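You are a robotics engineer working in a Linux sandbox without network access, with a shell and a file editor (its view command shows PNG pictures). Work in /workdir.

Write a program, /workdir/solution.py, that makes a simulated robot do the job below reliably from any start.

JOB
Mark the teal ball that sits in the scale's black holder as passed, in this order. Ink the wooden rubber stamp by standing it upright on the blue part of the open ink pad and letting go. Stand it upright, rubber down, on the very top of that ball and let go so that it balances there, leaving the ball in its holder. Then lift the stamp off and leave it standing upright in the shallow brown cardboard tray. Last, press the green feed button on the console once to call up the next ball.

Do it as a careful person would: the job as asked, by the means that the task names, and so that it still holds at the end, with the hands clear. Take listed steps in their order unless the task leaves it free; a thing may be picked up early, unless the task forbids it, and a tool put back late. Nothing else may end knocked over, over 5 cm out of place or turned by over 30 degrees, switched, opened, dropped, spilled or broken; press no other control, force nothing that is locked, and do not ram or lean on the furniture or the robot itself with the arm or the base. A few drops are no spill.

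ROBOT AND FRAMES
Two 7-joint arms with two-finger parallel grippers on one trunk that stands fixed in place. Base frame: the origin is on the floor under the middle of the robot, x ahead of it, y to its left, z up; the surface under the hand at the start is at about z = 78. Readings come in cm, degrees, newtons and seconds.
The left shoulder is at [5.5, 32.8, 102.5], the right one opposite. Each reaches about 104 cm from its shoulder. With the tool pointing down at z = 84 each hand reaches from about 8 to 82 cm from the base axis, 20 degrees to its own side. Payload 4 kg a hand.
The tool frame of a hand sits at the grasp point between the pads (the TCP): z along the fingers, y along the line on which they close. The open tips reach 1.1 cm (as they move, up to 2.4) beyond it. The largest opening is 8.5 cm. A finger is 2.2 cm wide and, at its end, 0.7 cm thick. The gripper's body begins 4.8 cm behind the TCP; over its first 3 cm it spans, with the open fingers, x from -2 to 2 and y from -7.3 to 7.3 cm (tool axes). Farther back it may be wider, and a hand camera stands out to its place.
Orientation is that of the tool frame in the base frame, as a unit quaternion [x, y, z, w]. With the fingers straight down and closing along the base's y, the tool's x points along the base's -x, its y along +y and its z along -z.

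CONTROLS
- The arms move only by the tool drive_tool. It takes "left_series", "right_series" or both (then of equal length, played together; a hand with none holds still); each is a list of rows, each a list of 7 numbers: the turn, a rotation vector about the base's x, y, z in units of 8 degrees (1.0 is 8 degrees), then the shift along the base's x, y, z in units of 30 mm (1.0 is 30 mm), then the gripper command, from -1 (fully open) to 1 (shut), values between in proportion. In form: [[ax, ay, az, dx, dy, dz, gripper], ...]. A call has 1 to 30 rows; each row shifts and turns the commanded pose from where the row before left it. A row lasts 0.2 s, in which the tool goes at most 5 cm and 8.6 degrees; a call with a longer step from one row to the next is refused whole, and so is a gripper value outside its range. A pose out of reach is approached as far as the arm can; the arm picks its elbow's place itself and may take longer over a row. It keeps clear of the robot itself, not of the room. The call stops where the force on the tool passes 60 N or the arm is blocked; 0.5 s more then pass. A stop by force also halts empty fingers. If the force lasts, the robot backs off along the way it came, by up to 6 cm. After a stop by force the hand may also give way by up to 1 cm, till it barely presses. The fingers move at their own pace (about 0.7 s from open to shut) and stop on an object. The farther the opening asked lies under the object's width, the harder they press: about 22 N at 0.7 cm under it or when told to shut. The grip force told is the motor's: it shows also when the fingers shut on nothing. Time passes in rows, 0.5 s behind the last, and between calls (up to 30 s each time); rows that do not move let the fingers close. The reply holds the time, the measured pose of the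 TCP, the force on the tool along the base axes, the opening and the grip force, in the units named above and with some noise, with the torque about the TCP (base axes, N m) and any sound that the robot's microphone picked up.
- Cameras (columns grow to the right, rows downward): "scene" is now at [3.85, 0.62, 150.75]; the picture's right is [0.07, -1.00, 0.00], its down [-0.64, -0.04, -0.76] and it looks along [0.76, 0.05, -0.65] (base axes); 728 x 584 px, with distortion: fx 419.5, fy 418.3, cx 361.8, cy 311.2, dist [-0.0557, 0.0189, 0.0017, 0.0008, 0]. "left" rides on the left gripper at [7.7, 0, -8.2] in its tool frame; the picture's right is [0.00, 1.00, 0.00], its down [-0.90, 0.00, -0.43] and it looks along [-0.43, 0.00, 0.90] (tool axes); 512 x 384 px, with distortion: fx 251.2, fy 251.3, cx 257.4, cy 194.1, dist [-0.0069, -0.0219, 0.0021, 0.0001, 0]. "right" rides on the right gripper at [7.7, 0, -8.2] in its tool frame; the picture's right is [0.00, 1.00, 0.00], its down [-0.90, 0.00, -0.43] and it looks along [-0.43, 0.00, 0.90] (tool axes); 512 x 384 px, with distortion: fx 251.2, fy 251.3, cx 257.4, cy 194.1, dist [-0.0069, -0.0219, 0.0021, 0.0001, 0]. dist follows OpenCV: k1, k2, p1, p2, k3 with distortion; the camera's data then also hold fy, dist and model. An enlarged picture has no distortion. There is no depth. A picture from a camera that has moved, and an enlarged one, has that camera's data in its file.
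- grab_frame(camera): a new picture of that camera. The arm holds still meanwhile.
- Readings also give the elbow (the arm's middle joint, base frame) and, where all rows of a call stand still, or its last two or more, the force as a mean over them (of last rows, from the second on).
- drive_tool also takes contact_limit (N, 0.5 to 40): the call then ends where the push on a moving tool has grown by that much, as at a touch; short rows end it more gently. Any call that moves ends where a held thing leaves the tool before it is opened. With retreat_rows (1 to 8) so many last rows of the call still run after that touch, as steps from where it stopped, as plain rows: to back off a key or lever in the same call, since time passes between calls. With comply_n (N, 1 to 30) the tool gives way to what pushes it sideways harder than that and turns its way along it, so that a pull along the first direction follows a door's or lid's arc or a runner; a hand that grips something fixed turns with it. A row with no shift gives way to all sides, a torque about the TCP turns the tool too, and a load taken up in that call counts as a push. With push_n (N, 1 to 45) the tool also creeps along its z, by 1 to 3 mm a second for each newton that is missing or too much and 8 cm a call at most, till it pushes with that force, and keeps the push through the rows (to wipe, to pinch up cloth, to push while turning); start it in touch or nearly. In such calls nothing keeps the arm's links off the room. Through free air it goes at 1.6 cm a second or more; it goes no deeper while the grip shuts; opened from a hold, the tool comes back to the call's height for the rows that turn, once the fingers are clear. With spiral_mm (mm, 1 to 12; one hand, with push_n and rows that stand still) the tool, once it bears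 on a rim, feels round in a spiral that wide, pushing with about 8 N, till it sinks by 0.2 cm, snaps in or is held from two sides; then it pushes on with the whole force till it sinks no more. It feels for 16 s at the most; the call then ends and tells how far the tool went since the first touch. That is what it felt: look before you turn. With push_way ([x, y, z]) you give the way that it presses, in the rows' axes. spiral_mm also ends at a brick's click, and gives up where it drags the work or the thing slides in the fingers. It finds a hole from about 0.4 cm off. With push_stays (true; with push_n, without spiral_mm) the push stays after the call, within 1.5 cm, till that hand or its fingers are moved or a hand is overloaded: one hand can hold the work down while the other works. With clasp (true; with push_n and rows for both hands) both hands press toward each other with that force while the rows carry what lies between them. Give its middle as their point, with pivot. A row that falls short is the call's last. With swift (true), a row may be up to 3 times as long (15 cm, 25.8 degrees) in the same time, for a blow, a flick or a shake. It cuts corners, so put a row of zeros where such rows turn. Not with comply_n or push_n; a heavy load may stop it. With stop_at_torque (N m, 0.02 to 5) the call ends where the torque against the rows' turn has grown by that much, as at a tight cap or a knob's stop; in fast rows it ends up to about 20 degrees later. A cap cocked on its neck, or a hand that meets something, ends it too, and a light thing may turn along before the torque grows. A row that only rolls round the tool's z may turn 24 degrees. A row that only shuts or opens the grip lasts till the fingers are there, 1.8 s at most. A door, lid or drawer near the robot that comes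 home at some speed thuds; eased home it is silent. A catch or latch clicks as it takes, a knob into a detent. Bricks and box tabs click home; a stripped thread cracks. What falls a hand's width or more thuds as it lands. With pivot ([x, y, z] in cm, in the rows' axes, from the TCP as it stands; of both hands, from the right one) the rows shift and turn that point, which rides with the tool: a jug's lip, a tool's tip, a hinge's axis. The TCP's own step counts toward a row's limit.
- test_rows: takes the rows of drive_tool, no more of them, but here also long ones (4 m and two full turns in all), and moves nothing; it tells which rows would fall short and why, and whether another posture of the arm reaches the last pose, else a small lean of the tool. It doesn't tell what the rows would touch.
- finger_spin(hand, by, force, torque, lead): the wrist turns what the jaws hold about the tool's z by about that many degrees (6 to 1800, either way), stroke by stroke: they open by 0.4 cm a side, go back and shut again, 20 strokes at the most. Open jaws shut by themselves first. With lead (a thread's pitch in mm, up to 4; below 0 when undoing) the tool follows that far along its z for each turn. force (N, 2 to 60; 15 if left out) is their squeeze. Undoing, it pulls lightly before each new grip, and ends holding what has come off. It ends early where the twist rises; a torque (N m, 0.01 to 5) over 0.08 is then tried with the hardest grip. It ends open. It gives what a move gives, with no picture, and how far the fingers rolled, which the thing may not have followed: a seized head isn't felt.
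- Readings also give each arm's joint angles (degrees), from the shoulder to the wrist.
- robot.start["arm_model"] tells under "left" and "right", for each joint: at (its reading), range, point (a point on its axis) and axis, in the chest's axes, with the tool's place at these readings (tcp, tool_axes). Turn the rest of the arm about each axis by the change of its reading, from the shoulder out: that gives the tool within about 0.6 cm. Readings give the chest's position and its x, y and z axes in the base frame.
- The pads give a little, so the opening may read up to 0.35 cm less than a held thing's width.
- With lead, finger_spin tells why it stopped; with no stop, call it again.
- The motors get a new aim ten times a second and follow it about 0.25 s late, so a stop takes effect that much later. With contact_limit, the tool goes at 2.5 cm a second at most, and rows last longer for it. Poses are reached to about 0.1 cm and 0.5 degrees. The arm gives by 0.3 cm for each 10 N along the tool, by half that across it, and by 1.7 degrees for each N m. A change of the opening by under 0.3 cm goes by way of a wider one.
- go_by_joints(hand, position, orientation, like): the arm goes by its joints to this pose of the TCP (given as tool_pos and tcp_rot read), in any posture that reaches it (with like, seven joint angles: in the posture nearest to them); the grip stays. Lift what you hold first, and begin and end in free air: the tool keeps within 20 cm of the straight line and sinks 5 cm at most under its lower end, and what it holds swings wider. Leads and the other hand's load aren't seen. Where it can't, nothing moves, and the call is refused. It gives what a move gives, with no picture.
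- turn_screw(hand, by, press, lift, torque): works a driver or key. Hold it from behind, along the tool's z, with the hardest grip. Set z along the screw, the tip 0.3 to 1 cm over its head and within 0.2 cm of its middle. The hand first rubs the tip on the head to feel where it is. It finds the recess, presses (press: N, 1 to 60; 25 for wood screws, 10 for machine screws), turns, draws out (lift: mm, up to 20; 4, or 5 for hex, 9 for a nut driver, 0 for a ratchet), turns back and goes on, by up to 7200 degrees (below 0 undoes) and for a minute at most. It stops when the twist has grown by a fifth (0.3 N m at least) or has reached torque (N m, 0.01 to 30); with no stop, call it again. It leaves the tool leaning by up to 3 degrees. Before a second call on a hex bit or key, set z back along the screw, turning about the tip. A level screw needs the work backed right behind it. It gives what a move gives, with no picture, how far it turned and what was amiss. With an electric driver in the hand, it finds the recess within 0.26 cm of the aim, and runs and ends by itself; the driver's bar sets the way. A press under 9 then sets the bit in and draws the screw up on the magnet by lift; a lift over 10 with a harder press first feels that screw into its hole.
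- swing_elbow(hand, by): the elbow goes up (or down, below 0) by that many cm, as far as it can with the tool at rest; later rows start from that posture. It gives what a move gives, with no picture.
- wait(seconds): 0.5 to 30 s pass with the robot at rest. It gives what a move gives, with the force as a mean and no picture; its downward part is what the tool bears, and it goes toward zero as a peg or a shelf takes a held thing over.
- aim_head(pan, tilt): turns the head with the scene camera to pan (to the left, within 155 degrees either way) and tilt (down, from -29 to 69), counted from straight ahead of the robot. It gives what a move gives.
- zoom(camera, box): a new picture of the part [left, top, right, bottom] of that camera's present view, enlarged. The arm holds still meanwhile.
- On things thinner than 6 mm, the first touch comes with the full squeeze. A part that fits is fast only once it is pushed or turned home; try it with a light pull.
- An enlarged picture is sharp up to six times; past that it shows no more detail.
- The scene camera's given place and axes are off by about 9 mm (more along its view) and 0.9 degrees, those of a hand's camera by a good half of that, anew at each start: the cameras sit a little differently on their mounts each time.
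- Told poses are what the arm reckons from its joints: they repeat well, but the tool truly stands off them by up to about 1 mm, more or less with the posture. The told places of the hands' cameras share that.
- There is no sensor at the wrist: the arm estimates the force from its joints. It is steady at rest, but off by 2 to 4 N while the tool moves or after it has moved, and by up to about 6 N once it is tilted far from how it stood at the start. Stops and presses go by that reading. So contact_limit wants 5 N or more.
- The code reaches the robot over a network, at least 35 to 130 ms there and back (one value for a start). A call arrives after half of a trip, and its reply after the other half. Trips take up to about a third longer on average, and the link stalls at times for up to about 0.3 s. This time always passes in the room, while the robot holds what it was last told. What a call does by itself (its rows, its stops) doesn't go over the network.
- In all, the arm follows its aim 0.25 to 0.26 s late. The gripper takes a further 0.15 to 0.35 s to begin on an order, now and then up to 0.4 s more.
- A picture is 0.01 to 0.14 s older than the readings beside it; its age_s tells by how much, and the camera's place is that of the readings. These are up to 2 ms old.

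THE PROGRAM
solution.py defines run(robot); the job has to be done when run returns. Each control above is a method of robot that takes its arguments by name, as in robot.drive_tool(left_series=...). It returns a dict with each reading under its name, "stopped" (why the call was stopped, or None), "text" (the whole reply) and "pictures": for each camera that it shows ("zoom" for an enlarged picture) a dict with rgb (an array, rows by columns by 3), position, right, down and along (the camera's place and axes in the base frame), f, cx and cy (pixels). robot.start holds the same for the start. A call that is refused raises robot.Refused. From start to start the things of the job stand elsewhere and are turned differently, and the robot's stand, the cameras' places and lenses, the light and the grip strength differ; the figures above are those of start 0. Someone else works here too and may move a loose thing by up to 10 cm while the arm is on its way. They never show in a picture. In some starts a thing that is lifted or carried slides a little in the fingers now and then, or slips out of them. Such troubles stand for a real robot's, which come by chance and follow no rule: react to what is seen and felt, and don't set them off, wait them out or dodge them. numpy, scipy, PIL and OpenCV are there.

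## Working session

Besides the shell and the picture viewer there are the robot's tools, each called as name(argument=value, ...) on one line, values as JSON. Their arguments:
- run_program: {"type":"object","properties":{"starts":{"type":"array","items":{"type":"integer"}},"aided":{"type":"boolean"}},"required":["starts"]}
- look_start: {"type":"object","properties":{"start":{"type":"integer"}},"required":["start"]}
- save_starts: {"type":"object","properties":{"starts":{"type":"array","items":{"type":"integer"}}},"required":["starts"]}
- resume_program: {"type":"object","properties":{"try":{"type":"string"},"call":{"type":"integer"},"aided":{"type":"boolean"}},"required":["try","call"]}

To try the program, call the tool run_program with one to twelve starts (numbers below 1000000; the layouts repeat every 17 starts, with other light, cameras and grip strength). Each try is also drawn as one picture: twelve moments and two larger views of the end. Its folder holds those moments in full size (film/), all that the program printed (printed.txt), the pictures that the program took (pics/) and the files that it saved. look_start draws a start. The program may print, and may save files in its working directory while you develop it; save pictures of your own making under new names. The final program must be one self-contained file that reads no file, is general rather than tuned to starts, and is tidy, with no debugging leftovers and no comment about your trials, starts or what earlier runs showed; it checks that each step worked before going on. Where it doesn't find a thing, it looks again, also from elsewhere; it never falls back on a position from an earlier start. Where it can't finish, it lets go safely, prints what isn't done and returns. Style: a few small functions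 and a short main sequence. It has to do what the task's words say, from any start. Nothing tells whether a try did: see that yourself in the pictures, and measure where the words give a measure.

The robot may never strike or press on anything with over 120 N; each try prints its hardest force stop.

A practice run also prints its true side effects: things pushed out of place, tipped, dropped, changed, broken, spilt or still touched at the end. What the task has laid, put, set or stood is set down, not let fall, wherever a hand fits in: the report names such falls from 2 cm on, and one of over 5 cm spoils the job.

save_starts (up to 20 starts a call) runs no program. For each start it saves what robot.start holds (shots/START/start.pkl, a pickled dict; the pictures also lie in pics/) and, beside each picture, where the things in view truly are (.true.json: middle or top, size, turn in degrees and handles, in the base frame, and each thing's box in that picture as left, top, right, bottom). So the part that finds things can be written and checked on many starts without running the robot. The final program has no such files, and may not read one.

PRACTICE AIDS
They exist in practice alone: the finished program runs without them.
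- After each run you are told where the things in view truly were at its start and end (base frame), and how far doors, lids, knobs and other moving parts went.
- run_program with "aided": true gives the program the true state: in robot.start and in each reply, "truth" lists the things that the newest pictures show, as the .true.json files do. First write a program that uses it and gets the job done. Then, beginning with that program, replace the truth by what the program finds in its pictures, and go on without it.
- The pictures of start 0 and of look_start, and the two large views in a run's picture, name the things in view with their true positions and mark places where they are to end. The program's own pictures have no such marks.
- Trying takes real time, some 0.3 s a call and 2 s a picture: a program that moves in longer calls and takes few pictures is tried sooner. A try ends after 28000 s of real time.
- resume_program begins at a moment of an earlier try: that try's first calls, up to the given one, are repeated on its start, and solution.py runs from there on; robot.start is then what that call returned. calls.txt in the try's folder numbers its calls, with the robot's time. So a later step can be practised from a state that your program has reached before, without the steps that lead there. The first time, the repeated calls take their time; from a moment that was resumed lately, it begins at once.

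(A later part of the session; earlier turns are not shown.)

```bash
cd /workdir; cat dev/part1.py
```

```text
"""Ink the stamp, balance it on the ball, stand it in the tray, press FEED.

The right arm does the work. Lengths are in cm and angles in degrees; a pose is
a 4 x 4 matrix, in the base frame unless its name says otherwise.
"""
from collections import namedtuple
from contextlib import suppress
from itertools import accumulate, product

import cv2
import numpy as np
from numpy.linalg import inv, norm
from scipy.ndimage import map_coordinates
from scipy.optimize import least_squares
from scipy.spatial.transform import Rotation

UP = np.array([0.0, 0.0, 1.0])
PATIENCE = 15

# Sizes of the things and of the hand.
BENCH = 78.0
BALL_RADIUS, HOLDER_HEIGHT = 11.0, BENCH + 35
PAD_TOP, PAD_REACH = BENCH + 1.4, (5.0, 3.1)
TRAY_FLOOR, TRAY_REACH = BENCH + 0.4, (12.0, 12.0)
BUTTON_TOP, BUTTON_WIDTH, BUTTON_SPACING = BENCH + 6.3, 1.8, 4.7
KNOB_HEIGHT = 5.7
WIDEST, OPEN, NARROW, SHUT = 8.5, 5.4, 3.6, 0.0
FINGER_REACH = 2.4
SIGHT_LINE = np.array([-0.27, 0, 0.96])

# What the arm must keep clear of, as boxes. The station's are measured from the ball's middle,
# and so are the free part of the bench and the points at which a search looks.
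ROBOT = np.array([
    [(-8, -4, 0), (2, 4, 150)],                     # mast
    [(-8, -9, 142), (7, 9, 165)],                   # head
    [(-5, 26, 0), (12, 90, 150)],                   # parked left arm
    [(0, 52, 0), (31, 90, 150)],
])
STATION = np.array([
    [(-37.5, -17.0, -120), (-33.0, -13.0, 100)],    # guard post
    [(-35.0, -17.0, -120), (100.0, -13.3, 100)],    # guard pane
    [(-5.2, -10.5, -120), (100.0, 9.7, -19)],       # scale
    [(-7.5, -10.5, -120), (0.0, 1.0, -30)],         # its display
    [(-7.5, -7.5, -19), (100.0, 7.5, -7)],          # ball holder
    [(0.0, 0.0, 11), (0.0, 0.0, 18)],               # a stamp on the ball
    [(-7.8, 14.0, -120), (100.0, 90.0, -29)],       # console and tools
    [(1.0, 15.0, -120), (5.0, 20.0, -25.5)],        # emergency stop
    [(-5.0, 40.5, -120), (-1.5, 44.5, -27)],        # main switch
    [(20.0, -17.0, -120), (100.0, 90.0, 100)],      # ball feeder
])
FREE_BENCH = np.array([(-42, -13, -50), (-2, 85, 0)])
SEARCH_POINTS = [(-23, 12, -35), (-25, 48, -35), (-14, 24, -35), (-28, 0, -35), (-14, 2, -35)]
BESIDE_BALL = np.array([-14, 10, 0])
PARKED = (22, 68, 118)

# Spheres that cover the hand and the wrist, in the tool frame: middle and radius.
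HAND = np.array([
    (0, 3.3, -1.5, 1.2), (0, -3.3, -1.5, 1.2), (0, 4.6, -6, 2.2), (0, -4.6, -6, 2.2),
    (0, 0, -10, 4.2), (0, 0, -15, 4.6), (0, 0, -21, 4.7), (0, 0, -26, 4.7), (0, 0, -31, 6),
    (7.7, 0, -9.5, 3), (5.5, 3, -16, 2.5), (5.5, -3, -16, 2.5),
])

# Ways to take a lying stamp by its knob or its neck: how far up it, the fingers' skew and lean,
# and their opening.
LYING_HOLDS = [*product([6.3], (0, -30, 30), (-55, -45, -30, -15, 0, 18, 25, 35, 45, 55), [4.8]),
               *product([3.2], [0], (-12, 0, 12), [NARROW])]

# Views of the ball for calibration: heading from the ball's bearing, pitch, roll, distance.
BALL_VIEWS = [(-20, 35, 0, 42), (-15, 25, -50, 42), (-50, 20, -50, 30),
              (-35, 5, 50, 30), (-15, 50, 50, 30)]


class Trouble(Exception):
    """A step did not work out; its weight tells how much of the patience that uses up."""

    def __init__(self, text, weight=1):
        super().__init__(text)
        self.weight = weight


class OutOfReach(Trouble):
    """The arm has no way to where it should go."""


# ------------------------------------------------------------------ geometry

def pose(position=(0, 0, 0), rotation=np.eye(3)):
    result = np.eye(4)
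    result[:3, :3], result[:3, 3] = rotation, position
    return result


def turn(axes, angles):
    return Rotation.from_euler(axes, angles, degrees=True).as_matrix()


def nudge(change):
    """The pose of a shift and a rotation vector, six numbers in all."""
    return pose(change[:3], Rotation.from_rotvec(change[3:], degrees=True).as_matrix())


def apply(frame, points):
    return np.asarray(points) @ frame[:3, :3].T + frame[:3, 3]


def shifted(frame, offset):
    return pose(offset) @ frame


def pointing(heading, pitch, roll=0):
    """Tool axes for fingers that point pitch degrees below the level, camera on top."""
    return turn("ZYZ", (heading, 90 + pitch, 180 + roll))


def tilt(frame):
    return np.degrees(np.arccos(np.clip(frame[2, 2], -1, 1)))


def heading_of(frame):
    return np.degrees(np.arctan2(frame[1, 2], frame[0, 2]))


def box(xs, ys, zs):
    return np.array(list(product(xs, ys, zs)), float)


def box_distance(points, low, high):
    """How far points lie outside a box; below zero inside it."""
    beyond = np.maximum(low - points, points - high)
    return norm(np.maximum(beyond, 0), axis=-1) + np.minimum(beyond.max(axis=-1), 0)


def grid(reach, axes=np.eye(3)):
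    """Shifts along the first two of some axes."""
    return box(*[np.linspace(-reach, reach, 17)] * 2, (0,)) @ axes.T


def turned(*profile):
    """Corner points of a round body, from (height, radius) pairs."""
    angles = np.radians(np.arange(0, 360, 12))
    return np.array([(r * np.cos(a), r * np.sin(a), z) for z, r in profile for a in angles])


# -------------------------------------------------------------------- vision

def resting(parts, attitudes, headings):
    """Poses in which a body touches the bench, from pairs of tilt and roll."""
    turns = [turn("ZYZ", (heading, *attitude)) for attitude in attitudes for heading in headings]
    return [pose((BENCH + 0.2 - (np.vstack(parts) @ axes[2]).min()) * UP, axes) for axes in turns]


# A thing is a union of convex parts, of which the first shows its colour. Its size is about its
# radius, its rests are the ways it can stand or lie on the bench, its play is how far a fit may
# stray from a guess (three shifts, three turns), and its bulk are the boxes to keep clear of.
Thing = namedtuple("Thing", "name colour size parts rests play bulk")
STAMP_PARTS = [turned((4.0, 0.6), (5.5, 1.42), (6.57, 1.52), (7.4, 0.94)),
               turned((1.7, 0.8), (4.0, 0.6)), box((-2.91, 2.91), (-1.41, 1.41), (0.15, 1.73))]
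STANDING = resting(STAMP_PARTS, [(0, 0)], range(0, 180, 15))
LYING = resting(STAMP_PARTS, [(89, 90), (105, 0)], range(0, 360, 15))
LEANING = resting(STAMP_PARTS, product(range(25, 170, 20), range(0, 180, 45)), range(0, 360, 20))
STAMP = Thing("stamp", "brown", 4, STAMP_PARTS, STANDING + LYING, (1, 1, 0.7, 6, 6, 20), [])
PAD = Thing(
    "ink pad", "blue", 5,
    [box((-5.15, 5.15), (-3.2, 3.2), (0,)), box((-5.45, 5.45), (3.8, 10.85), (-1.4, -0.8))],
    [pose((0, 0, PAD_TOP), turn("z", angle)) for angle in range(0, 360, 10)],
    (2, 2, 0.03, 0.1, 0.1, 30),
    [[(-5.5, -3.6, -5), (5.5, 3.6, 0)], [(-5.5, 3.6, -5), (5.5, 10.9, -0.8)]])
TRAY = Thing(
    "tray", "brown", 12, [box((-12.7, 12.7), (-12.7, 12.7), (-0.4, 3.6))],
    [pose((0, 0, TRAY_FLOOR), turn("z", angle)) for angle in range(0, 90, 6)],
    (2, 2, 0.03, 0.1, 0.1, 30),
    [[(-12.7, -12.7, -5), (12.7, 12.7, 0)],
     *([(side, -12.7, -5), (side + 0.5, 12.7, 3.6)] for side in (-12.7, 12.2)),
     *([(-12.7, side, -5), (12.7, side + 0.5, 3.6)] for side in (-12.7, 12.2))])
HELD_STAMP = STAMP._replace(play=(0.8, 0.2, 0.1, 2, 10, 2))

# A pose found in a picture, and how much the picture looks like the thing there, up to 1.
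Match = namedtuple("Match", "score place")
NO_MATCH = Match(0, None)


def chroma(rgb):
    """Per pixel, how much redder than blue and how much greener than both it is."""
    r, g, b = np.log(blurred(rgb, 0.7) + 8).transpose(2, 0, 1)
    return np.dstack([r - b, g - (r + b) / 2])


def blurred(image, pixels):
    return cv2.GaussianBlur(image.astype(np.float32), (0, 0), pixels)


def grown(mask, pixels):
    return cv2.dilate(mask.astype(np.uint8), np.ones((2 * pixels + 1,) * 2, np.uint8)) > 0


def pixels_of(mask):
    return np.argwhere(mask)[:, ::-1].astype(float)


def sample(image, pixels):
    """An image's values at any array of pixel places; beyond its border, the nearest ones."""
    columns, rows = np.moveaxis(np.round(pixels).astype(int), -1, 0)
    return image[rows.clip(0, image.shape[0] - 1), columns.clip(0, image.shape[1] - 1)]


def camera_pose(data):
    axes = Rotation.from_matrix(np.array([data["right"], data["down"], data["along"]]).T)
    return pose(data["position"], axes.as_matrix())


def finger_parts(width):
    """Convex parts, in the tool frame, that cover the fingers with a little to spare."""
    inner = width / 2 - 0.15
    tip = FINGER_REACH + 0.2 - 1.2 * (width / WIDEST) ** 2
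    finger = [box((-1.3, 1.3), (inner, inner + 1.7), (tip - 6, tip)),
              np.vstack([box((-2.1, 2.1), (inner + 0.3, inner + 2.6), (tip - 4,)),
                         box((-2.1, 2.1), (1.0, 7.5), (-6.5,))])]
    return finger + [part * (1, -1, 1) for part in finger]


class Picture:
    """A picture freed of lens distortion and colour cast, with its camera's pose."""

    def __init__(self, data, cast, correction=np.eye(4)):
        self.lens = np.array([[data["f"], 0, data["cx"]],
                              [0, data.get("fy", data["f"]), data["cy"]], [0, 0, 1.0]])
        self.rgb = cv2.undistort(data["rgb"], self.lens, np.array(data.get("dist", np.zeros(5))))
        self.pose = camera_pose(data) @ correction
        warm, green = (chroma(self.rgb) - cast).transpose(2, 0, 1)
        self.masks = {"brown": (warm > 0.3) & (green > -0.1) & (green < 0.2),
                      "blue": (warm < -0.45) & (green < 0.1),
                      "teal": (warm < -0.4) & (green > 0.17),
                      "green": (green > 0.35) & (abs(warm) < 0.9)}
        self.hidden = ~self.rgb.any(axis=2)
        self.hidden[[0, -1], :] = self.hidden[:, [0, -1]] = True
        self.hidden = grown(self.hidden, 3)

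    def project(self, points):
        local = apply(inv(self.pose), points)
        return (local @ self.lens.T)[..., :2] / np.maximum(local[..., 2:], 0.5)

    def scale(self, point):
        """Pixels per cm at a point's distance."""
        return self.lens[0, 0] / max(apply(inv(self.pose), point)[2], 5)

    def on_level(self, pixels, height):
        """The points at a height that these pixels look at."""
        rays = np.insert(pixels, 2, 1, axis=-1) @ inv(self.lens).T @ self.pose[:3, :3].T
        return self.pose[:3, 3] + rays * (height - self.pose[2, 3]) / rays[..., 2:]

    def draw(self, parts, frame):
        """The silhouette of convex parts."""
        canvas = np.zeros(self.hidden.shape, np.uint8)
        for part in parts:
            corners = np.round(self.project(apply(frame, part)) * 8).astype(np.int32)
            cv2.fillConvexPoly(canvas, cv2.convexHull(corners), 1, shift=3)
        return canvas > 0

    def blobs(self, colour):
        mask = (self.masks[colour] & ~self.hidden).astype(np.uint8)
        count, labels, stats, _ = cv2.connectedComponentsWithStats(mask)
        return [labels == i for i in range(1, count) if stats[i, cv2.CC_STAT_AREA] >= 12]

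    def edges(self, blur):
        """Per pixel a complex number: up to 1 near a sharp edge, at twice its normal's angle."""
        def slope(width):
            down, across = np.gradient(blurred(np.log(self.rgb + 20.0), width), axis=(0, 1))
            return across + 1j * down

        fine, coarse = slope(0.7 + blur / 4), slope(3 + blur)
        sharp = np.maximum((fine * (fine - coarse).conj()).real.sum(axis=2), 0) * ~self.hidden
        field = (fine ** 2).sum(axis=2) / ((abs(fine) ** 2).sum(axis=2) + 1e-9)
        field *= sharp / (sharp + (0.02 / (1 + blur / 3)) ** 2)
        field = (blurred(field.real, blur) + 1j * blurred(field.imag, blur)) * (1 + blur / 2)
        return field / np.maximum(abs(field), 1)


def outline(picture, thing, frame):
    """Points of the thing along its silhouette, and the outward normals there in the picture."""
    spacing = picture.scale(frame[:3, 3]) * thing.size / 16
    points, normals = [], []
    for part in thing.parts:
        pixels = picture.project(apply(frame, part))
        ring = cv2.convexHull(pixels.astype(np.float32), returnPoints=False).ravel()
        ring = np.r_[ring, ring[0]]
        sides = np.diff(pixels[ring], axis=0)
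        lengths = np.r_[0, np.cumsum(norm(sides, axis=1))]
        along = np.arange(spacing / 2, lengths[-1], spacing)
        sides = sides[np.searchsorted(lengths, along) - 1]
        points.append(np.transpose([np.interp(along, lengths, axis) for axis in part[ring].T]))
        normals.append(sides[:, ::-1] * (1, -1) / norm(sides, axis=1, keepdims=True))
    points, normals = np.vstack(points), np.vstack(normals)
    beyond = picture.project(apply(frame, points)) + (2 + spacing / 4) * normals
    outer = ~sample(picture.draw(thing.parts, frame), beyond)
    if (inv(frame) @ picture.pose)[2, 3] < 0:
        outer &= points[:, 2] > 0.3     # seen from below, the rubber blurs the lowest edges
    return points[outer], normals[outer]


def agreement(edges, pixels, normals):
    """How well the edges run along an outline at each of its pixels, and how much each counts.

    A pixel counts less where many share its direction, for straight edges are everywhere.
    """
    marks = (sample(edges, pixels) * (normals @ (1, -1j)) ** 2).real
    weights = (normals @ normals.T > 0.97).sum(axis=1) ** -0.5
    return marks, weights / weights.sum()


def middle_of(thing, frame):
    return apply(frame, thing.parts[0].mean(axis=0))


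def fit(picture, thing, guess, axes):
    """Move a thing's pose, along and about the axes, until its outline lies on edges."""
    about, x = pose(middle_of(thing, guess), axes), np.zeros(6)
    layers = np.dstack([blurred(picture.rgb, 1), blurred(picture.masks[thing.colour], 2)])

    def moved(x):
        return about @ nudge(x * thing.play) @ inv(about) @ guess

    def misfit(x):
        gaps = ((picture.project(apply(moved(x), points)) - targets) * normals).sum(axis=1)
        return np.r_[np.sign(gaps) * np.sqrt(np.log1p((gaps * 4 / reach) ** 2)) * weights, x]

    for share in (0.2, 0.1, 0.05, 0.03):
        reach = int(share * thing.size * picture.scale(guess[:3, 3])) + 2
        offsets = np.arange(-reach - 1.0, reach + 2)[:, None]
        points, normals = outline(picture, thing, moved(x))
        if not len(points):
            break
        across = picture.project(apply(moved(x), points))[:, None] + offsets * normals[:, None]
        seen = ~sample(picture.hidden, across)
        profiles = cv2.remap(layers, across.astype(np.float32), None, cv2.INTER_LINEAR)
        steps = profiles[:, :-2] - profiles[:, 2:]
        contrast = norm(steps[..., :3], axis=2)
        merit = contrast / (contrast + 15) * (1 + 2 * np.maximum(steps[..., 3], 0))
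        merit *= (1 - 0.5 * (offsets[1:-1, 0] / reach) ** 2) * seen[:, 1:-1]
        targets = across[np.arange(len(points)), merit.argmax(axis=1) + 1]
        weights = np.minimum(2 * merit.max(axis=1), 1) * seen[:, reach + 1]
        x = least_squares(misfit, x, max_nfev=8).x
    return moved(x)


def likeness(picture, thing, frame, edges, in_view):
    """How much the picture looks like the thing at a pose, up to 1.

    At least the share in_view of its outline has to show for the full score.
    """
    points, normals = outline(picture, thing, frame)
    pixels = picture.project(apply(frame, points))
    marks, weights = agreement(edges, pixels, normals)
    weights *= ~sample(picture.hidden, pixels)
    body = picture.masks[thing.colour][picture.draw(thing.parts[:1], frame) & ~picture.hidden]
    return min(1, body.sum() / (0.7 * body.size + 1)) * marks @ weights / max(weights.sum(), in_view)


def seek(picture, thing, guesses, shifts, axes=np.eye(3), in_view=0.2):
    """The best match for the thing near one of the shifted guesses."""
    blur = np.median([picture.scale(guess[:3, 3]) for guess in guesses]) * thing.size / 20
    edges, coloured = picture.edges(blur), picture.masks[thing.colour] | picture.hidden
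    rough = []
    for guess in guesses:
        points, normals = outline(picture, thing, guess)
        pixels = picture.project(apply(guess, points) + shifts[:, None])
        scores = np.matmul(*agreement(edges, pixels, normals))
        scores *= 1 + sample(coloured, picture.project(middle_of(thing, guess) + shifts))
        scores -= 0.05 * norm(shifts, axis=1) / thing.size
        rough.append(Match(scores.max(), shifted(guess, shifts[scores.argmax()])))
    rough.sort(key=lambda match: -match.score)
    fits = [fit(picture, thing, guess, axes) for score, guess in rough[:8] if score > 0.1]
    edges = picture.edges(0.5 + blur / 3)
    return best_of(Match(likeness(picture, thing, found, edges, in_view), found) for found in fits)


def best_of(matches):
    return max(matches, key=lambda match: match.score, default=NO_MATCH)


def detect(picture, thing, ball):
    """The best match for a thing that rests anywhere on the free part of the bench."""
    spots = picture.on_level(pixels_of(picture.masks[thing.colour] & ~picture.hidden), BENCH + 1.5)
    spots, width = spots[box_distance(spots - ball, *FREE_BENCH) < 0], 1.5 * thing.size
    cells, counts = np.unique((spots / width).round() * width, axis=0, return_counts=True)
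    guesses = [shifted(rest, (cell - middle_of(thing, rest)) * (1, 1, 0))
               for cell, rest in product(cells[counts > 10], thing.rests)]
    match = seek(picture, thing, guesses, grid(width / 2), in_view=0.9) if guesses else NO_MATCH
    if thing is not STAMP or not 0.35 < match.score < 0.85:
        return match
    knob, guesses = picture.project(middle_of(STAMP, match.place)), []
    for rest in LEANING:
        middle = middle_of(STAMP, rest)
        sight = picture.on_level(knob, middle[2]) - picture.pose[:3, 3]
        if abs(rest[:3, 2] @ sight) < 0.75 * norm(sight):   # end on, it looks like any block
            guesses.append(shifted(rest, picture.pose[:3, 3] + sight - middle))
    score, place = seek(picture, STAMP, guesses, grid(2), in_view=0.9)
    return best_of([match, Match(score - 0.05, place)])


def detect_ball(picture):
    """The middle of the teal ball at the holder's height, roughly if it is half hidden."""
    teal = picture.blobs("teal")
    if sum(map(np.sum, teal)) < 300:
        return None
    middle, _ = cv2.minEnclosingCircle(pixels_of(np.any(teal, axis=0)).astype(np.float32))
    rough = picture.on_level(np.array(middle), HOLDER_HEIGHT)
    ball = measure_ball(picture, rough, 5)
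    return rough if ball is None or abs(ball[2] - HOLDER_HEIGHT) > 3 else ball


def measure_ball(picture, guess, reach):
    """The ball's middle from its outline, sought within reach cm of the guess; or None."""
    origin = picture.pose[:3, 3]
    axis = (guess - origin) / norm(guess - origin)
    cone = np.arcsin(BALL_RADIUS / norm(guess - origin))
    side = np.cross(axis, picture.pose[:3, 0])
    across = np.array([side, np.cross(axis, side)]) / norm(side)
    bearings = np.radians(np.arange(0, 360, 1.5))
    spokes = np.c_[np.cos(bearings), np.sin(bearings), np.ones_like(bearings)]
    pixel = 1 / picture.lens[0, 0]
    count = int(cone * reach / BALL_RADIUS / pixel) + 2

    # Edge strength along spokes that cross the expected outline.
    angles = cone + pixel * np.arange(-2 * count, 2 * count + 1)
    rays = (axis * np.cos(angles)[:, None]
            + (spokes[:, :2] @ across)[:, None] * np.sin(angles)[:, None])
    at = picture.project(origin + 50 * rays).transpose(2, 0, 1)[::-1]
    smooth = blurred(picture.rgb, 0.8)
    colours = np.dstack([map_coordinates(smooth[..., c], at, order=1) for c in range(3)])
    visible = map_coordinates(picture.hidden * 1.0, at, order=0, cval=1) == 0
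    edges = norm(np.gradient(colours, axis=1), axis=2) * visible

    # The circle that most spokes vote for.
    steps = np.unique(np.linspace(-count, count, 41).round())
    circles = np.array(list(product(steps, steps, steps[abs(steps) <= count / 3 + 1])))
    votes = cv2.blur(edges / (edges + 6), (count // 20 * 2 + 1, 1))
    columns = np.clip(circles @ spokes.T + 2 * count, 0, 4 * count).round().astype(int)
    rows = np.arange(len(spokes))
    circle = circles[votes[rows, columns].sum(axis=1).argmax()]

    # The cone through the edges next to that circle.
    for window in (count // 20 + 3, 3, 2):
        expected = np.clip(spokes @ circle + 2 * count, window + 1, 4 * count - window - 1)
        nearby = expected.round().astype(int)[:, None] + np.arange(-window, window + 1)
        peak = nearby[rows, edges[rows[:, None], nearby].argmax(axis=1)]
        before, top, after = (edges[rows, peak + k] for k in (-1, 0, 1))
        good = (top > 3) & (top >= before) & (top > after) & (before * after > 0)
        if good.sum() < 70:
            return None
        offset = (peak + (after - before) / np.maximum(4 * top - 2 * (before + after), 1e-6))[good]
        circle = least_squares(lambda c: spokes[good] @ c + 2 * count - offset, circle,
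                               loss="cauchy", f_scale=0.5).x
    angle = (cone + pixel * (offset - 2 * count))[:, None]
    rim = axis * np.cos(angle) + spokes[good, :2] @ across * np.sin(angle)
    best = least_squares(lambda m: (norm(np.cross(rim, m), axis=1) - BALL_RADIUS) / norm(m) / pixel,
                         guess - origin, loss="cauchy", f_scale=0.5)
    return origin + best.x if (abs(best.fun) < 1).sum() > 70 else None


def detect_button(picture):
    """A match for the top of the FEED button, the green one beside the blue one."""
    def buttons(colour):
        for blob in picture.blobs(colour):
            spots = picture.on_level(pixels_of(blob), BUTTON_TOP - 0.4)
            widths = 4 * np.sqrt(np.linalg.eigvalsh(np.cov(spots[:, :2].T)) + 1e-9)
            if 0.7 * BUTTON_WIDTH < widths[0] and widths[1] < 2.2 * BUTTON_WIDTH:
                yield spots.mean(axis=0) + 0.4 * UP

    for green, blue in product(buttons("green"), buttons("blue")):
        if abs(norm(green - blue) - BUTTON_SPACING) < 0.7:
            return Match(1, pose(green))
    return NO_MATCH
```

```bash
cd /workdir; cat dev/part2.py
```

```text
# ------------------------------------------------------------------- planning

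def spin(axis, angles):
    """Turns about one axis, for an array of angles of any shape."""
    return turn(axis, np.reshape(angles, (-1, 1))).reshape(np.shape(angles) + (3, 3))


def link_axes(joints):
    """The axes of the arm's seven links, for any number of postures."""
    angles = np.moveaxis(joints * (1, 1, -1, 1, -1, 1, -1), -1, 0)
    return list(accumulate(map(spin, "zyzyzyz", angles), np.matmul))


class Planner:
    """The right arm's kinematics, and postures and routes that keep it clear of the room."""

    def __init__(self, start):
        model = start["arm_model"]["right"]
        points = np.array(model["point"] + [model["tcp"]]) + start["chest position"]
        axes = link_axes(np.array(model["at"]))
        self.shoulder = np.r_[points[0, :2], points[1, 2]]
        links = np.diff([self.shoulder, *points[[2, 3, 5, 7]]], axis=0)
        self.links = [link @ axes[i] for i, link in zip((1, 2, 3, 6), links)]
        self.limits = np.array(model["range"]).T
        self.ball = None
        self.places = {}                # where the things were last seen, by name
        self.random = np.random.default_rng(0)

    def bearing(self, point):
        return np.degrees(np.arctan2(*(point - self.shoulder)[1::-1]))

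    def forward(self, joints):
        """Elbow, wrist, tool position and tool axes."""
        axes = link_axes(joints)
        elbow = self.shoulder + axes[1] @ self.links[0] + axes[2] @ self.links[1]
        wrist = elbow + axes[3] @ self.links[2]
        return elbow, wrist, wrist + axes[6] @ self.links[3], axes[6] * (-1, -1, 1)

    def postures(self, tools):
        """Joint angles for tool poses: three places of the elbow, two flips of the wrist."""
        hand = tools[..., :3, :3] * (-1, -1, 1)
        reach = tools[..., :3, 3] - hand @ self.links[3] - self.shoulder
        bends, found = np.arange(180.0, -1, -1), []
        for swivel in (-30, 0, 30):
            arm = self.links[1] + spin("y", bends) @ self.links[2]
            arm = self.links[0] + arm @ spin("z", swivel)
            x, y, z, bend = (np.interp(norm(reach, axis=-1), norm(arm, axis=1), values)
                             for values in (*arm.T, bends))
            out = np.sqrt(np.maximum((reach[..., :2] ** 2).sum(axis=-1) - y ** 2, 0))
            first = np.degrees(np.arctan2(reach[..., 1], reach[..., 0]) - np.arctan2(y, out))
            second = np.degrees(np.arctan2(out, reach[..., 2]) - np.arctan2(x, z))
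            joints = np.stack([first, second, swivel + 0 * bend, bend * (out > 0), x, x, x], -1)
            rest = link_axes(joints)[3].swapaxes(-1, -2) @ hand
            joints[..., 4] = -np.degrees(np.arctan2(rest[..., 1, 2], rest[..., 0, 2]))
            joints[..., 5] = np.degrees(np.arccos(np.clip(rest[..., 2, 2], -1, 1)))
            joints[..., 6] = -np.degrees(np.arctan2(rest[..., 2, 1], -rest[..., 2, 0]))
            found += [joints, joints * (1, 1, 1, 1, 1, -1, 1) + (0, 0, 0, 0, 180, 0, 180)]
        return (np.array(found) + 180) % 360 - 180

    def supports(self, points):
        """How far points lie from each thing that the stamp may rest on."""
        found = [points[..., 2] - BENCH, norm(points - self.ball, axis=-1) - BALL_RADIUS]
        for thing in (PAD, TRAY):
            if self.places.get(thing.name) is not None:
                local = apply(inv(self.places[thing.name]), points)
                found.append(np.min([box_distance(local, *b) for b in thing.bulk], axis=0))
        return found

    def distances(self, points):
        """How far points lie from each obstacle, of which the bench is the first."""
        fixed = [box_distance(points, *corners) for corners in (*ROBOT, *(STATION + self.ball))]
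        return np.stack(self.supports(points) + fixed, axis=-1)

    def grounded(self, stamp, eye):
        """A stamp's pose, drawn along the line of sight until it is out of what it rests on."""
        way, points = eye - stamp[:3, 3], np.vstack([np.zeros(3), *STAMP.parts])
        for _ in range(3):
            depth = -np.min(self.supports(apply(stamp, points)))
            stamp = shifted(stamp, max(depth, 0) * way / norm(way))
        return stamp

    def gaps(self, joints, spheres=HAND):
        """The arm's distance from each obstacle."""
        elbow, wrist, tcp, axes = (a[..., None, :] for a in self.forward(joints))
        centres = np.concatenate([
            self.shoulder + np.array([[0.5], [0.75], [1.0]]) * (elbow - self.shoulder),
            elbow + np.array([[0.25], [0.5], [0.75]]) * (wrist - elbow),
            tcp + spheres[:, :3] @ axes[..., 0, :].swapaxes(-1, -2)], axis=-2)
        radii = np.r_[5.2, 5.2, 7.5, 5, 4.8, 4.8, spheres[:, 3]]
        return (self.distances(centres) - radii[:, None]).min(axis=-2)

    def judge(self, ways):
        """For each way, a row of tool poses, the postures it can begin in and their costs."""
        joints = self.postures(np.array(ways)).swapaxes(0, 1)
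        slack = np.concatenate([joints - self.limits[0], self.limits[1] - joints,
                                abs(joints[..., [3, 5]]) - 12], axis=-1).min(axis=2) / 4
        good = (slack.min(axis=-1) > 0.7) & (np.ptp(joints, axis=2).max(axis=-1) < 90)
        room = np.c_[self.gaps(joints[good]).min(axis=1), slack[good]]
        costs = np.full(good.shape, np.inf)
        costs[good] = np.where(room < 0.7, np.inf, np.maximum(7 - room, 0) ** 2).sum(axis=-1)
        return joints[:, :, 0], costs

    def route(self, start, goal, load):
        """Postures from start to goal that stay clear, if any; a load goes the shortest way."""
        spheres = HAND if load is None else np.vstack([HAND, (*load, 2)])
        shares = np.linspace(0, 1, 31)[:, None]
        straight = start + shares * (goal - start)
        bulge = np.minimum(1, np.minimum(shares, 1 - shares) * 3)
        first, last = self.gaps(straight[[0, -1]], spheres) - 0.3
        enough = np.r_[13 if load is None else 3, np.full(len(first) - 1, 4 if load is None else 3)]
        wanted = np.minimum(np.minimum(first + 15 * shares, last + 15 * (1 - shares)), enough)
        detours = np.zeros((1, 7))
        for spread in (30, 30, 20, 20, 10, 10, 5, 5, 2, 0):
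            routes = np.clip(straight + detours[:, None] * bulge, *self.limits)
            gaps = self.gaps(routes, spheres)
            costs = np.maximum(wanted - gaps, 0).max(axis=-1).sum(axis=-1)
            costs += norm(detours, axis=1) / 10
            if load is not None:
                legs = np.diff(self.forward(routes)[2], axis=1)
                costs += (norm(legs, axis=2).sum(axis=1) - norm(legs.sum(axis=1), axis=1)) / 3
            best = costs.argmin()
            if costs[best] < 0.5:
                break
            steps = self.random.normal(size=(120, 7)) * (self.random.random((120, 7)) < 0.5)
            steps *= self.random.random((120, 1))
            detours = detours[best] + spread * np.vstack([np.zeros(7), steps])
        if (gaps[best] < np.minimum(wanted - 1.5, wanted / 2)).any():
            return []
        return routes[best, [10, 20, 30] if norm(detours[best]) > 2 else [30]]

    def refuges(self):
        """Ways to stand the stamp where there is most room, and to lay it ready for raising."""
        points = box(range(-27, -16, 2), range(4, 31, 2), (0,)) + (*self.ball[:2], BENCH)
        point = points[self.distances(points)[:, 1:].min(axis=1).argmax()]
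        lying = [shifted(side, (point - apply(side, 3 * UP)) * (1, 1, 0))
                 for rest in LYING for side in spots_on(rest, (0, 180))]
        raising = [pose(apply(side, 6.5 * UP) + UP, pointing(heading_of(side) + 180, 58, 180))
                   for side in lying]
        costs = self.judge([way_in(tool) for tool in raising])[1].min(axis=1)
        return spots_on(pose(point)), [lying[i] for i in np.flatnonzero(costs <= costs.min() + 60)]


def spots_on(base, angles=range(0, 360, 15)):
    return [base @ pose(rotation=turn("z", angle)) for angle in angles]


def effort(postures, others):
    """A cost for going from one posture to another."""
    return abs(postures - others).max(axis=-1) / 8


def entry(tool, distance=10):
    """Where the tool stands before it closes in on a pose, and after it has left it."""
    way = tool[:3, 2] - UP
    return shifted(tool, -distance * way / norm(way))


def way_in(tool):
    return [entry(tool), entry(tool, 5), tool]


def way_down(tool):
    """The way of a hand that sets the stamp down and draws back; on the ball, from beside it."""
    return way_up(tool)[::-1] + [tool, entry(tool)]


def way_up(tool):
    """The way of a hand that has taken the stamp: up, and from the ball also to the side."""
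    if tool[2, 3] < HOLDER_HEIGHT:
        return [shifted(tool, 4.5 * UP)]
    return [shifted(tool, 1.5 * UP), shifted(tool, 1.5 * UP + BESIDE_BALL)]


def viewpoint(point, axes, distance):
    """The tool pose from which the hand's camera sees a point above the fingers."""
    return pose(point - axes @ (np.array([7.7, 0, -8.2]) + distance * SIGHT_LINE), axes)


def grips_on(stamp):
    """Tool poses that can take the stamp, each with the opening to close in with."""
    if tilt(stamp) < 45:
        return [(stamp @ pose(KNOB_HEIGHT * UP, pointing(heading, pitch)), OPEN)
                for heading in range(0, 360, 15) for pitch in (20, 27, 45, 60, 75, 90)]
    downward = np.degrees(np.arctan2(-stamp[2, 1], -stamp[2, 0]))
    grips = []
    for (height, skew, lean, opening), roll in product(LYING_HOLDS, (0, 180)):
        tool = stamp @ pose(height * UP, turn("ZX", (downward, skew)) @ pointing(0, lean, roll))
        # Hold back far enough for the fingertips to stay off whatever the stamp lies on.
        back = 2.25 - (1.25 - 1.1 * abs(tool[2, 0])) / max(-tool[2, 2], 0.1)
        if back < 1.7:
            grips.append((tool @ pose(-back * UP), opening))
    return grips
```

```bash
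cd /workdir; cat dev/part3.py
```

```text
# ------------------------------------------------------------------ the robot

class Cell:
    """The robot's right hand and cameras, and what they have learnt about the work cell."""

    def __init__(self, robot):
        self.robot, self.reading = robot, robot.start
        self.planner = Planner(robot.start)
        self.places = self.planner.places
        pictures = robot.start["pictures"]
        self.casts = {name: np.median(chroma(data["rgb"]), axis=(0, 1))
                      for name, data in pictures.items()}
        self.mount = inv(self.tool) @ camera_pose(pictures["right"])
        self.correction = np.eye(4)     # the hand camera's true pose in its told one
        self.sightings = []             # told camera poses, each with the ball as seen from it
        self.opening = WIDEST
        self.held = None                # the stamp's pose in the tool frame
        self.way_out = None             # where to draw back to before going elsewhere
        self.failed_grips = []

    @property
    def tool(self):
        axes = Rotation.from_quat(self.reading["right_tcp_rot"]).as_matrix()
        return pose(self.reading["right_tool_pos"], axes)

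    @property
    def joints(self):
        return np.array(self.reading["right_joint angles"])

    @property
    def ball(self):
        return self.planner.ball

    def call(self, control, **arguments):
        """Use a control of the robot, and notice if the stamp has left the fingers."""
        try:
            reply = getattr(self.robot, control)(**arguments)
        except self.robot.Refused as refusal:
            raise OutOfReach(f"{control} was refused: {refusal}") from None
        self.reading = {**self.reading, "heard": "", **reply}
        if self.held is not None and self.reading["right_width"] < 0.8:
            self.held = None
            raise Trouble("the stamp slipped out of the fingers")
        return self.reading

    def drive(self, *targets, step=2.5, **options):
        """Move the tool in straight lines through some poses, until something stops it."""
        rows = []
        for here, there in zip((self.tool, *targets), targets):
            shift = there[:3, 3] - here[:3, 3]
            swing = Rotation.from_matrix(there[:3, :3] @ here[:3, :3].T).as_rotvec(degrees=True)
            count = int(max(norm(shift) / step, norm(swing) / 4)) + 1
            row = np.r_[swing / 8 / count, shift / 3 / count, 1 - 2 * self.opening / WIDEST]
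            rows += [row.tolist()] * count
        for first in range(0, len(rows), 30):
            if self.call("drive_tool", right_series=rows[first:first + 30], **options)["stopped"]:
                break

    def feel_to(self, target):
        """Move the tool gently along a straight line that should be free."""
        self.drive(target, step=1.0, contact_limit=15)
        if norm(self.tool[:3, 3] - target[:3, 3]) > 0.8:
            raise Trouble("the hand was stopped on its way")

    def grip(self, opening):
        if opening != self.opening:
            self.opening, self.held = opening, None
            self.call("drive_tool", right_series=[[0] * 6 + [1 - 2 * opening / WIDEST]] * 2)

    def draw_back(self):
        if self.way_out is not None:
            target, self.way_out = self.way_out, None
            self.drive(target)

    def travel(self, ways):
        """Go to the beginning of the best of these ways, and give its number."""
        postures, costs = self.planner.judge(ways)
        costs += effort(postures, self.joints)
        for best in zip(*np.unravel_index(costs.argsort(axis=None)[:8], costs.shape)):
            if costs[best] < np.inf and self.go_to(postures[best]):
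                return best[0]
        raise OutOfReach("the arm cannot get there")

    def go_to(self, posture):
        """Go to a posture along a clear route; says whether there is one."""
        self.draw_back()
        load = None
        if self.held is not None:
            load, self.places[STAMP.name] = apply(self.held, UP), None
        route = self.planner.route(self.joints, posture, load)
        try:
            for waypoint in route:
                self.swing(waypoint)
        except OutOfReach:
            return False
        return len(route) > 0

    def swing(self, goal):
        """Go to a posture by the joints, in steps short enough to follow the planned line."""
        start = self.joints
        count = int(np.ceil((abs(goal - start).max() - 0.5) / 45))
        for joints in np.linspace(start, goal, count + 1)[1:]:
            *_, position, axes = self.planner.forward(joints)
            reply = self.call("go_by_joints", hand="right", position=position.tolist(),
                              orientation=Rotation.from_matrix(axes).as_quat().tolist(),
                              like=joints.tolist())
            if reply["stopped"]:
                raise Trouble("the arm was stopped on its way")

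    def window(self, point, radius):
        """The part of the hand camera's view that takes in a radius round a point."""
        lens = self.robot.start["pictures"]["right"]
        size = np.array(lens["rgb"].shape[1::-1])
        x, y, z = apply(inv(self.tool @ self.mount), point)
        half = size / 2 * np.clip(2 * lens["f"] * radius / z / size[1], 0.25, 0.98)
        middle = (lens["cx"], lens["cy"]) + lens["f"] * np.array([x, y]) / z
        middle = np.clip(middle, half + 1, size - half - 1)
        return np.r_[middle - half, middle + half].round().astype(int).tolist()

    def look(self, point=None, radius=0, past_stamp=True):
        """A picture from the hand, enlarged round a point if one is given."""
        if point is None:
            data = self.call("grab_frame", camera="right")["pictures"]["right"]
        else:
            reply = self.call("zoom", camera="right", box=self.window(point, radius))
            data = reply["pictures"]["zoom"]
        picture = Picture(data, self.casts["right"], self.correction)
        picture.hidden |= picture.draw(finger_parts(self.reading["right_width"]), self.tool)
        stamp = self.places.get(STAMP.name) if self.held is None else self.tool @ self.held
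        if past_stamp and stamp is not None:
            picture.hidden |= grown(picture.draw(STAMP.parts, stamp), 8)
        return picture

    def look_from_head(self):
        reply = self.call("grab_frame", camera="scene")
        return Picture(reply["pictures"]["scene"], self.casts["scene"])

    def hover_over(self, point):
        """Take the hand's camera to a place, not always the same, with a good view of a point."""
        headings = self.planner.bearing(point) + self.planner.random.uniform(-90, 90, 12)
        self.travel([[viewpoint(point, pointing(heading, pitch), 40)]
                     for heading in headings for pitch in (45, 55, 65)])

    def find(self, name, detector, radius):
        """Search the bench with both cameras until an enlarged view from above shows the thing."""
        for point, view in product((None, *SEARCH_POINTS), (self.look, self.look_from_head)):
            with suppress(OutOfReach):
                if point is not None and view == self.look:
                    self.hover_over(self.ball + point)
                score, place = detector(view())
                for hopeful, sure in ((0.45, 0.78), (0.55, 0.75), (0.6, 0.68)):
                    if score > hopeful:
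                        self.hover_over(place[:3, 3])
                        score, place = detector(self.look(place[:3, 3], radius))
                        if score > sure:
                            return self.note(name, place)
        raise Trouble(f"the {name} is not to be seen", weight=5)

    def note(self, name, place):
        """Remember where the hand's camera has just seen a thing, or that it has not."""
        if name == STAMP.name and place is not None:
            place = self.planner.grounded(place, (self.tool @ self.mount)[:3, 3])
        self.places[name] = place
        return place

    def place_of(self, thing):
        """Where a thing was last seen; if that is not known, it is searched for."""
        if self.places.get(thing.name) is None:
            self.find(thing.name, lambda view: detect(view, thing, self.ball), 2 * thing.size + 2)
        return self.places[thing.name]

    def follow(self, thing):
        """Look whether a thing is still about where it was; gives its pose or None."""
        before = self.places[thing.name]
        picture = self.look(apply(before, 4 * UP), 6, False) if thing is STAMP else self.look()
        body = picture.draw(thing.parts[:1], before)
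        if thing is STAMP or (body & ~picture.hidden).sum() > 0.2 * body.sum():
            score, place = seek(picture, thing, [before], grid(thing.size / 2))
            self.note(thing.name, place if score > 0.55 else None)
        return self.places[thing.name]

    def sight_ball(self, reach):
        """Measure the ball, and refine its place and the camera's from all such sightings."""
        picture = self.look(self.ball, BALL_RADIUS + reach + 1)
        found = measure_ball(picture, self.ball, reach)
        if found is None:
            return False
        told = picture.pose @ inv(self.correction)
        self.sightings.append((told, apply(inv(picture.pose), found)))

        def misfit(x):
            seen = [apply(told @ nudge(x[:6]), ball * (1 + x[6])) for told, ball in self.sightings]
            return np.r_[np.ravel(seen - x[7:]) / 0.06, x[:6] / 0.4, x[6] / 0.003]

        x = least_squares(misfit, np.r_[np.zeros(7), found]).x
        self.correction, self.planner.ball = nudge(x[:6]), x[7:]
        return True

    def check_hold(self):
        """Measure how the stamp has slid across the line of sight, or swung about its knob."""
        stamp, axes = self.tool @ self.held, self.tool[:3, :3] @ turn("y", -43)
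        picture = self.look(apply(stamp, 4 * UP), 5.5, past_stamp=False)
        knob, slides = pose(middle_of(STAMP, stamp), axes), grid(2, axes * (1, 0.1, 0))
        swings = [knob @ pose(rotation=turn("y", s)) @ inv(knob) @ stamp for s in range(-90, 91, 6)]
        slid, swung = (seek(picture, HELD_STAMP, poses, slides, axes) for poses in ([stamp], swings))
        score, place = slid if slid.score > min(swung.score - 0.12, 0.75) else swung
        if score > 0.6:
            self.held = inv(self.tool) @ place


# ------------------------------------------------------------ handling the stamp

def grip_costs(cell, stamp):
    """The grips on a stamp, the postures that each can begin in, and what these would cost."""
    grips, planner = grips_on(stamp), cell.planner
    starts, costs = planner.judge([way_in(tool) + way_up(tool) for tool, _ in grips])
    for cost, (tool, opening) in zip(costs, grips):
        tips = box((-1.1, 0, 1.1), np.linspace(-1, 1, 9) * (opening / 2 + 0.7), (0, 2.1))
        cost += 2000 * max(0.3 - planner.distances(apply(tool, tips))[:, 1:].min(), 0)
        cost += 500 * sum(norm(tool - failed) < 0.7 for failed in cell.failed_grips)
        cost += 300 * abs(tool[:3, 1] @ stamp[:3, 2])
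    return grips, starts, np.where(costs < 1500, costs, np.inf)


def ways_down(spots, held):
    return [way_down(spot @ inv(held)) for spot in spots]


def choose_grip(cell, spots):
    """A grip on the stamp with its posture, if possible one that can stand it on a spot."""
    stamp, planner = cell.place_of(STAMP), cell.planner
    grips, starts, costs = grip_costs(cell, stamp)
    costs += effort(starts, cell.joints) / 3
    aims = [spots, *planner.refuges()]
    for i in np.flatnonzero(costs.min(axis=1) < np.inf):
        for regrips, targets in enumerate(aims):
            ends, setting = planner.judge(ways_down(targets, inv(grips[i][0]) @ stamp))
            if setting.min() < np.inf:
                break
        costs[i] += (setting + effort(starts[i, :, None, None], ends)).min(axis=(1, 2))
        costs[i] += 400 * regrips
    best = np.unravel_index(costs.argmin(), costs.shape)
    return (*grips[best[0]], starts[best]) if costs[best] < np.inf else None


def drag_cost(cell, stamp, shift):
    """How hard the stamp would be to grip after a shift; infinite if the way is not clear."""
    body = apply(stamp, np.vstack(STAMP.parts)[::3]) + np.linspace(0, shift, 9)[:, None]
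    room = cell.planner.distances(body)[..., 1:].min(axis=(1, 2))
    inside = -box_distance(body[-1] - cell.ball, *FREE_BENCH).max()
    if room.min() < min(room[0], 0) - 0.6 or inside < 7:
        return np.inf
    gripping = min(grip_costs(cell, shifted(stamp, shift))[2].min(), 2000)
    away = norm(body[-1, 0] - cell.ball - SEARCH_POINTS[0])
    return gripping + 1000 * max(-room.min(), 0) + 10 * (norm(shift) + away)


def drag_clear(cell):
    """Rest the fingertips on the stamp's knob and draw it to where it can be gripped."""
    stamp = cell.place_of(STAMP)
    shifts = turn("z", cell.planner.random.uniform(0, 360, (80, 1)))[:, 0]
    shifts *= cell.planner.random.uniform(4, 11, (80, 1))
    shift = min(shifts, key=lambda shift: drag_cost(cell, stamp, shift))
    top, cell.places[STAMP.name] = apply(stamp, 6.3 * UP) + 1.3 * UP, None
    if drag_cost(cell, stamp, shift) == np.inf:
        raise Trouble("the stamp lies where the hand cannot take it", weight=4)
    tools = [pose(top, pointing(heading, pitch)) @ pose((0.8, 0, -FINGER_REACH))
             for heading in range(0, 360, 15) for pitch in (40, 55, 70, 85)]
    tool = tools[cell.travel([way_in(tool) + way_in(shifted(tool, shift))[::-1] for tool in tools])]
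    cell.way_out = cell.tool
    cell.grip(1.5)
    cell.feel_to(shifted(tool, 1.2 * UP))
    cell.drive(shifted(tool, -UP), step=0.1, contact_limit=6)
    cell.drive(shifted(cell.tool, shift), step=0.5, contact_limit=15)
    cell.drive(shifted(cell.tool, UP), entry(cell.tool))
    cell.way_out = None
    cell.grip(OPEN)


def close_in(cell, tool, opening, posture):
    """Bring the open fingers round the stamp while watching it; says whether that worked."""
    cell.failed_grips.append(tool)
    if not cell.go_to(posture):
        return False
    grip = inv(cell.places[STAMP.name]) @ tool
    for distance in (4, 0):
        stamp = cell.follow(STAMP)
        if stamp is None or norm((stamp @ grip - tool)[:3, 3]) > 2.5:
            cell.draw_back()
            return False
        target = pose((stamp @ grip)[:3, 3], tool[:3, :3])
        cell.way_out, cell.opening = entry(target), OPEN if distance else opening
        cell.feel_to(entry(target, distance))
    return True


def pick_up(cell, spots):
    """Take the stamp from wherever it stands or lies, to stand it on one of the spots."""
    for _ in range(5):
        choice = choose_grip(cell, spots)
        if choice is None:
            drag_clear(cell)
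        elif close_in(cell, *choice):
            break
    else:
        raise Trouble("the fingers did not get round the stamp", weight=3)
    cell.grip(SHUT)
    if not 1.1 < cell.reading["right_width"] < 3.5:
        raise Trouble("the fingers did not close on the stamp's handle")
    cell.held = inv(cell.tool) @ cell.places[STAMP.name]
    cell.failed_grips, cell.way_out = [], None
    cell.drive(*way_up(cell.tool))
    cell.check_hold()


def carry(cell, spots):
    """Carry the stamp to just above the best of these spots, and give that spot."""
    ways = ways_down(spots, cell.held)
    best = cell.travel(ways)
    cell.way_out, cell.places[STAMP.name] = cell.tool, spots[best]
    cell.drive(*ways[best][1:-2])
    return spots[best]


def set_down(cell, spot):
    """Lower the stamp on to a spot until it touches, let go and draw back."""
    cell.check_hold()
    target = spot @ inv(cell.held)
    if tilt(inv(target) @ cell.tool) > 15:
        raise Trouble("the stamp has swung in the fingers")
    cell.drive(shifted(target, 0.7 * UP), step=0.5, contact_limit=10)
    for _ in range(2):
        cell.drive(shifted(target, -6 * UP), step=0.1, contact_limit=5)
        if cell.tool[2, 3] < target[2, 3] + 0.4:
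            break
    cell.places[STAMP.name] = cell.tool @ cell.held
    cell.way_out = entry(cell.tool)
    cell.grip(OPEN)
    cell.draw_back()
    cell.call("wait", seconds=1.5)


def standing_stamp(cell, where):
    stamp = cell.follow(STAMP)
    if stamp is None or tilt(stamp) > 8:
        raise Trouble(f"the stamp is not standing {where}")
    return stamp


def stand_on(cell, thing, angles, reach):
    """Stand the stamp on the pad or in the tray, wherever that is by then, and check it."""
    pick_up(cell, spots_on(cell.place_of(thing), angles))
    for _ in range(4):
        base = cell.place_of(thing)
        spot = carry(cell, spots_on(base, angles))
        found = cell.follow(thing)
        if found is not None and norm((found - base)[:3, 3]) < 2:
            break
    else:
        raise Trouble(f"the {thing.name} does not stay in its place")
    set_down(cell, found @ inv(base) @ spot)
    stamp = standing_stamp(cell, f"on the {thing.name}")
    cell.follow(thing)
    foot = apply(inv(cell.place_of(thing)) @ stamp, STAMP.parts[-1])
    if (abs(foot[:, :2]) > reach).any():
        raise Trouble(f"the stamp is not wholly on the {thing.name}")


def free_hand(cell):
    """Put a stamp that is still held on a free part of the bench, and open the hand."""
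    if cell.held is not None:
        standing, lying = cell.planner.refuges()
        possible = cell.planner.judge(ways_down(standing, cell.held))[1].min() < np.inf
        set_down(cell, carry(cell, standing if possible else lying))
    cell.grip(max(cell.opening, min(cell.reading["right_width"] + 2, OPEN)))
    cell.draw_back()
    cell.grip(OPEN)


# ------------------------------------------------------------------ the steps

def get_ready(cell):
    """Find the ball, park the left arm and bring the right one inside the guard."""
    for pan in (None, -25, 25, 0):
        if pan is not None:
            cell.call("aim_head", pan=pan, tilt=35)
        cell.planner.ball = detect_ball(cell.look_from_head())
        if cell.ball is not None:
            break
    else:
        raise Trouble("the teal ball is not to be seen")
    shift = (PARKED - np.array(cell.reading["left_tool_pos"])) / 3 / 15
    cell.call("drive_tool", left_series=[[0, 0, 0, *shift.tolist(), -1]] * 15)
    post = cell.ball + STATION[0].mean(axis=0)
    if cell.tool[1, 3] < post[1]:
        cell.drive(shifted(cell.tool, (post[0] - 19 - cell.tool[0, 3], 0, 0)))


def calibrate(cell):
    """View the ball from several sides, which fixes both its place and the camera's."""
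    for heading, pitch, roll, distance in BALL_VIEWS:
        bearing = cell.planner.bearing(cell.ball) + heading
        cell.travel([[viewpoint(cell.ball, pointing(bearing + h, p, roll), distance)]
                     for h in (0, -8, 8) for p in (pitch, 0.7 * pitch + 6)])
        if not cell.sightings:
            found = detect_ball(cell.look())
            cell.planner.ball = cell.ball if found is None else found
        cell.sight_ball(1.5)
    if len(cell.sightings) < 3:
        raise Trouble("the ball's outline could not be measured")


def ink_stamp(cell):
    cell.place_of(TRAY)
    stand_on(cell, PAD, (0, 12, -12, 180, 192, 168), PAD_REACH)


def mark_ball(cell):
    spots = spots_on(pose(cell.ball + BALL_RADIUS * UP))
    pick_up(cell, spots)
    set_down(cell, carry(cell, spots))
    if norm((standing_stamp(cell, "on the ball") - spots[0])[:2, 3]) > 1:
        raise Trouble("the stamp is not on the very top of the ball")


def stow_stamp(cell):
    stand_on(cell, TRAY, range(0, 360, 15), TRAY_REACH)


def press_feed(cell):
    button = cell.find("feed button", detect_button, 12)[:3, 3]
    bearing = cell.planner.bearing(button)
    tools = [pose(button, pointing(bearing + heading, pitch)) @ pose((1.1, 0, -FINGER_REACH))
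             for heading in range(-60, 1, 10) for pitch in (45, 55)]
    tool = tools[cell.travel([way_in(tool) for tool in tools])]
    before = cell.look()
    found = detect_button(before).place
    if found is not None:
        tool = shifted(tool, found[:3, 3] - button)
    cell.way_out = cell.tool
    cell.grip(SHUT)
    cell.feel_to(shifted(tool, UP))
    cell.drive(shifted(tool, -UP), step=0.08, contact_limit=14)
    clicked = "click" in cell.reading["heard"]
    cell.drive(shifted(tool, 2 * UP))
    cell.draw_back()
    cell.grip(OPEN)
    lit, now = before.masks["green"], cell.look().masks["green"]
    if not clicked and (now & ~grown(lit, 3)).sum() < 0.05 * lit.sum():
        raise Trouble("the feeder did not answer the button")


def run(robot):
    steps = [get_ready, calibrate, ink_stamp, mark_ball, stow_stamp, press_feed]
    cell, done, patience = Cell(robot), 0, PATIENCE
    while done < len(steps) and patience > 0:
        try:
            free_hand(cell)
            steps[done](cell)
            done += 1
        except Trouble as trouble:
            print(f"{steps[done].__name__}: {trouble}")
            patience -= trouble.weight
            if steps[done] is mark_ball:    # fresh ink for the next attempt
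                done -= 1
    with suppress(Trouble):
        free_hand(cell)
    for step in steps[max(done, 2):]:
        print("Not done:", step.__name__.replace("_", " "))
```

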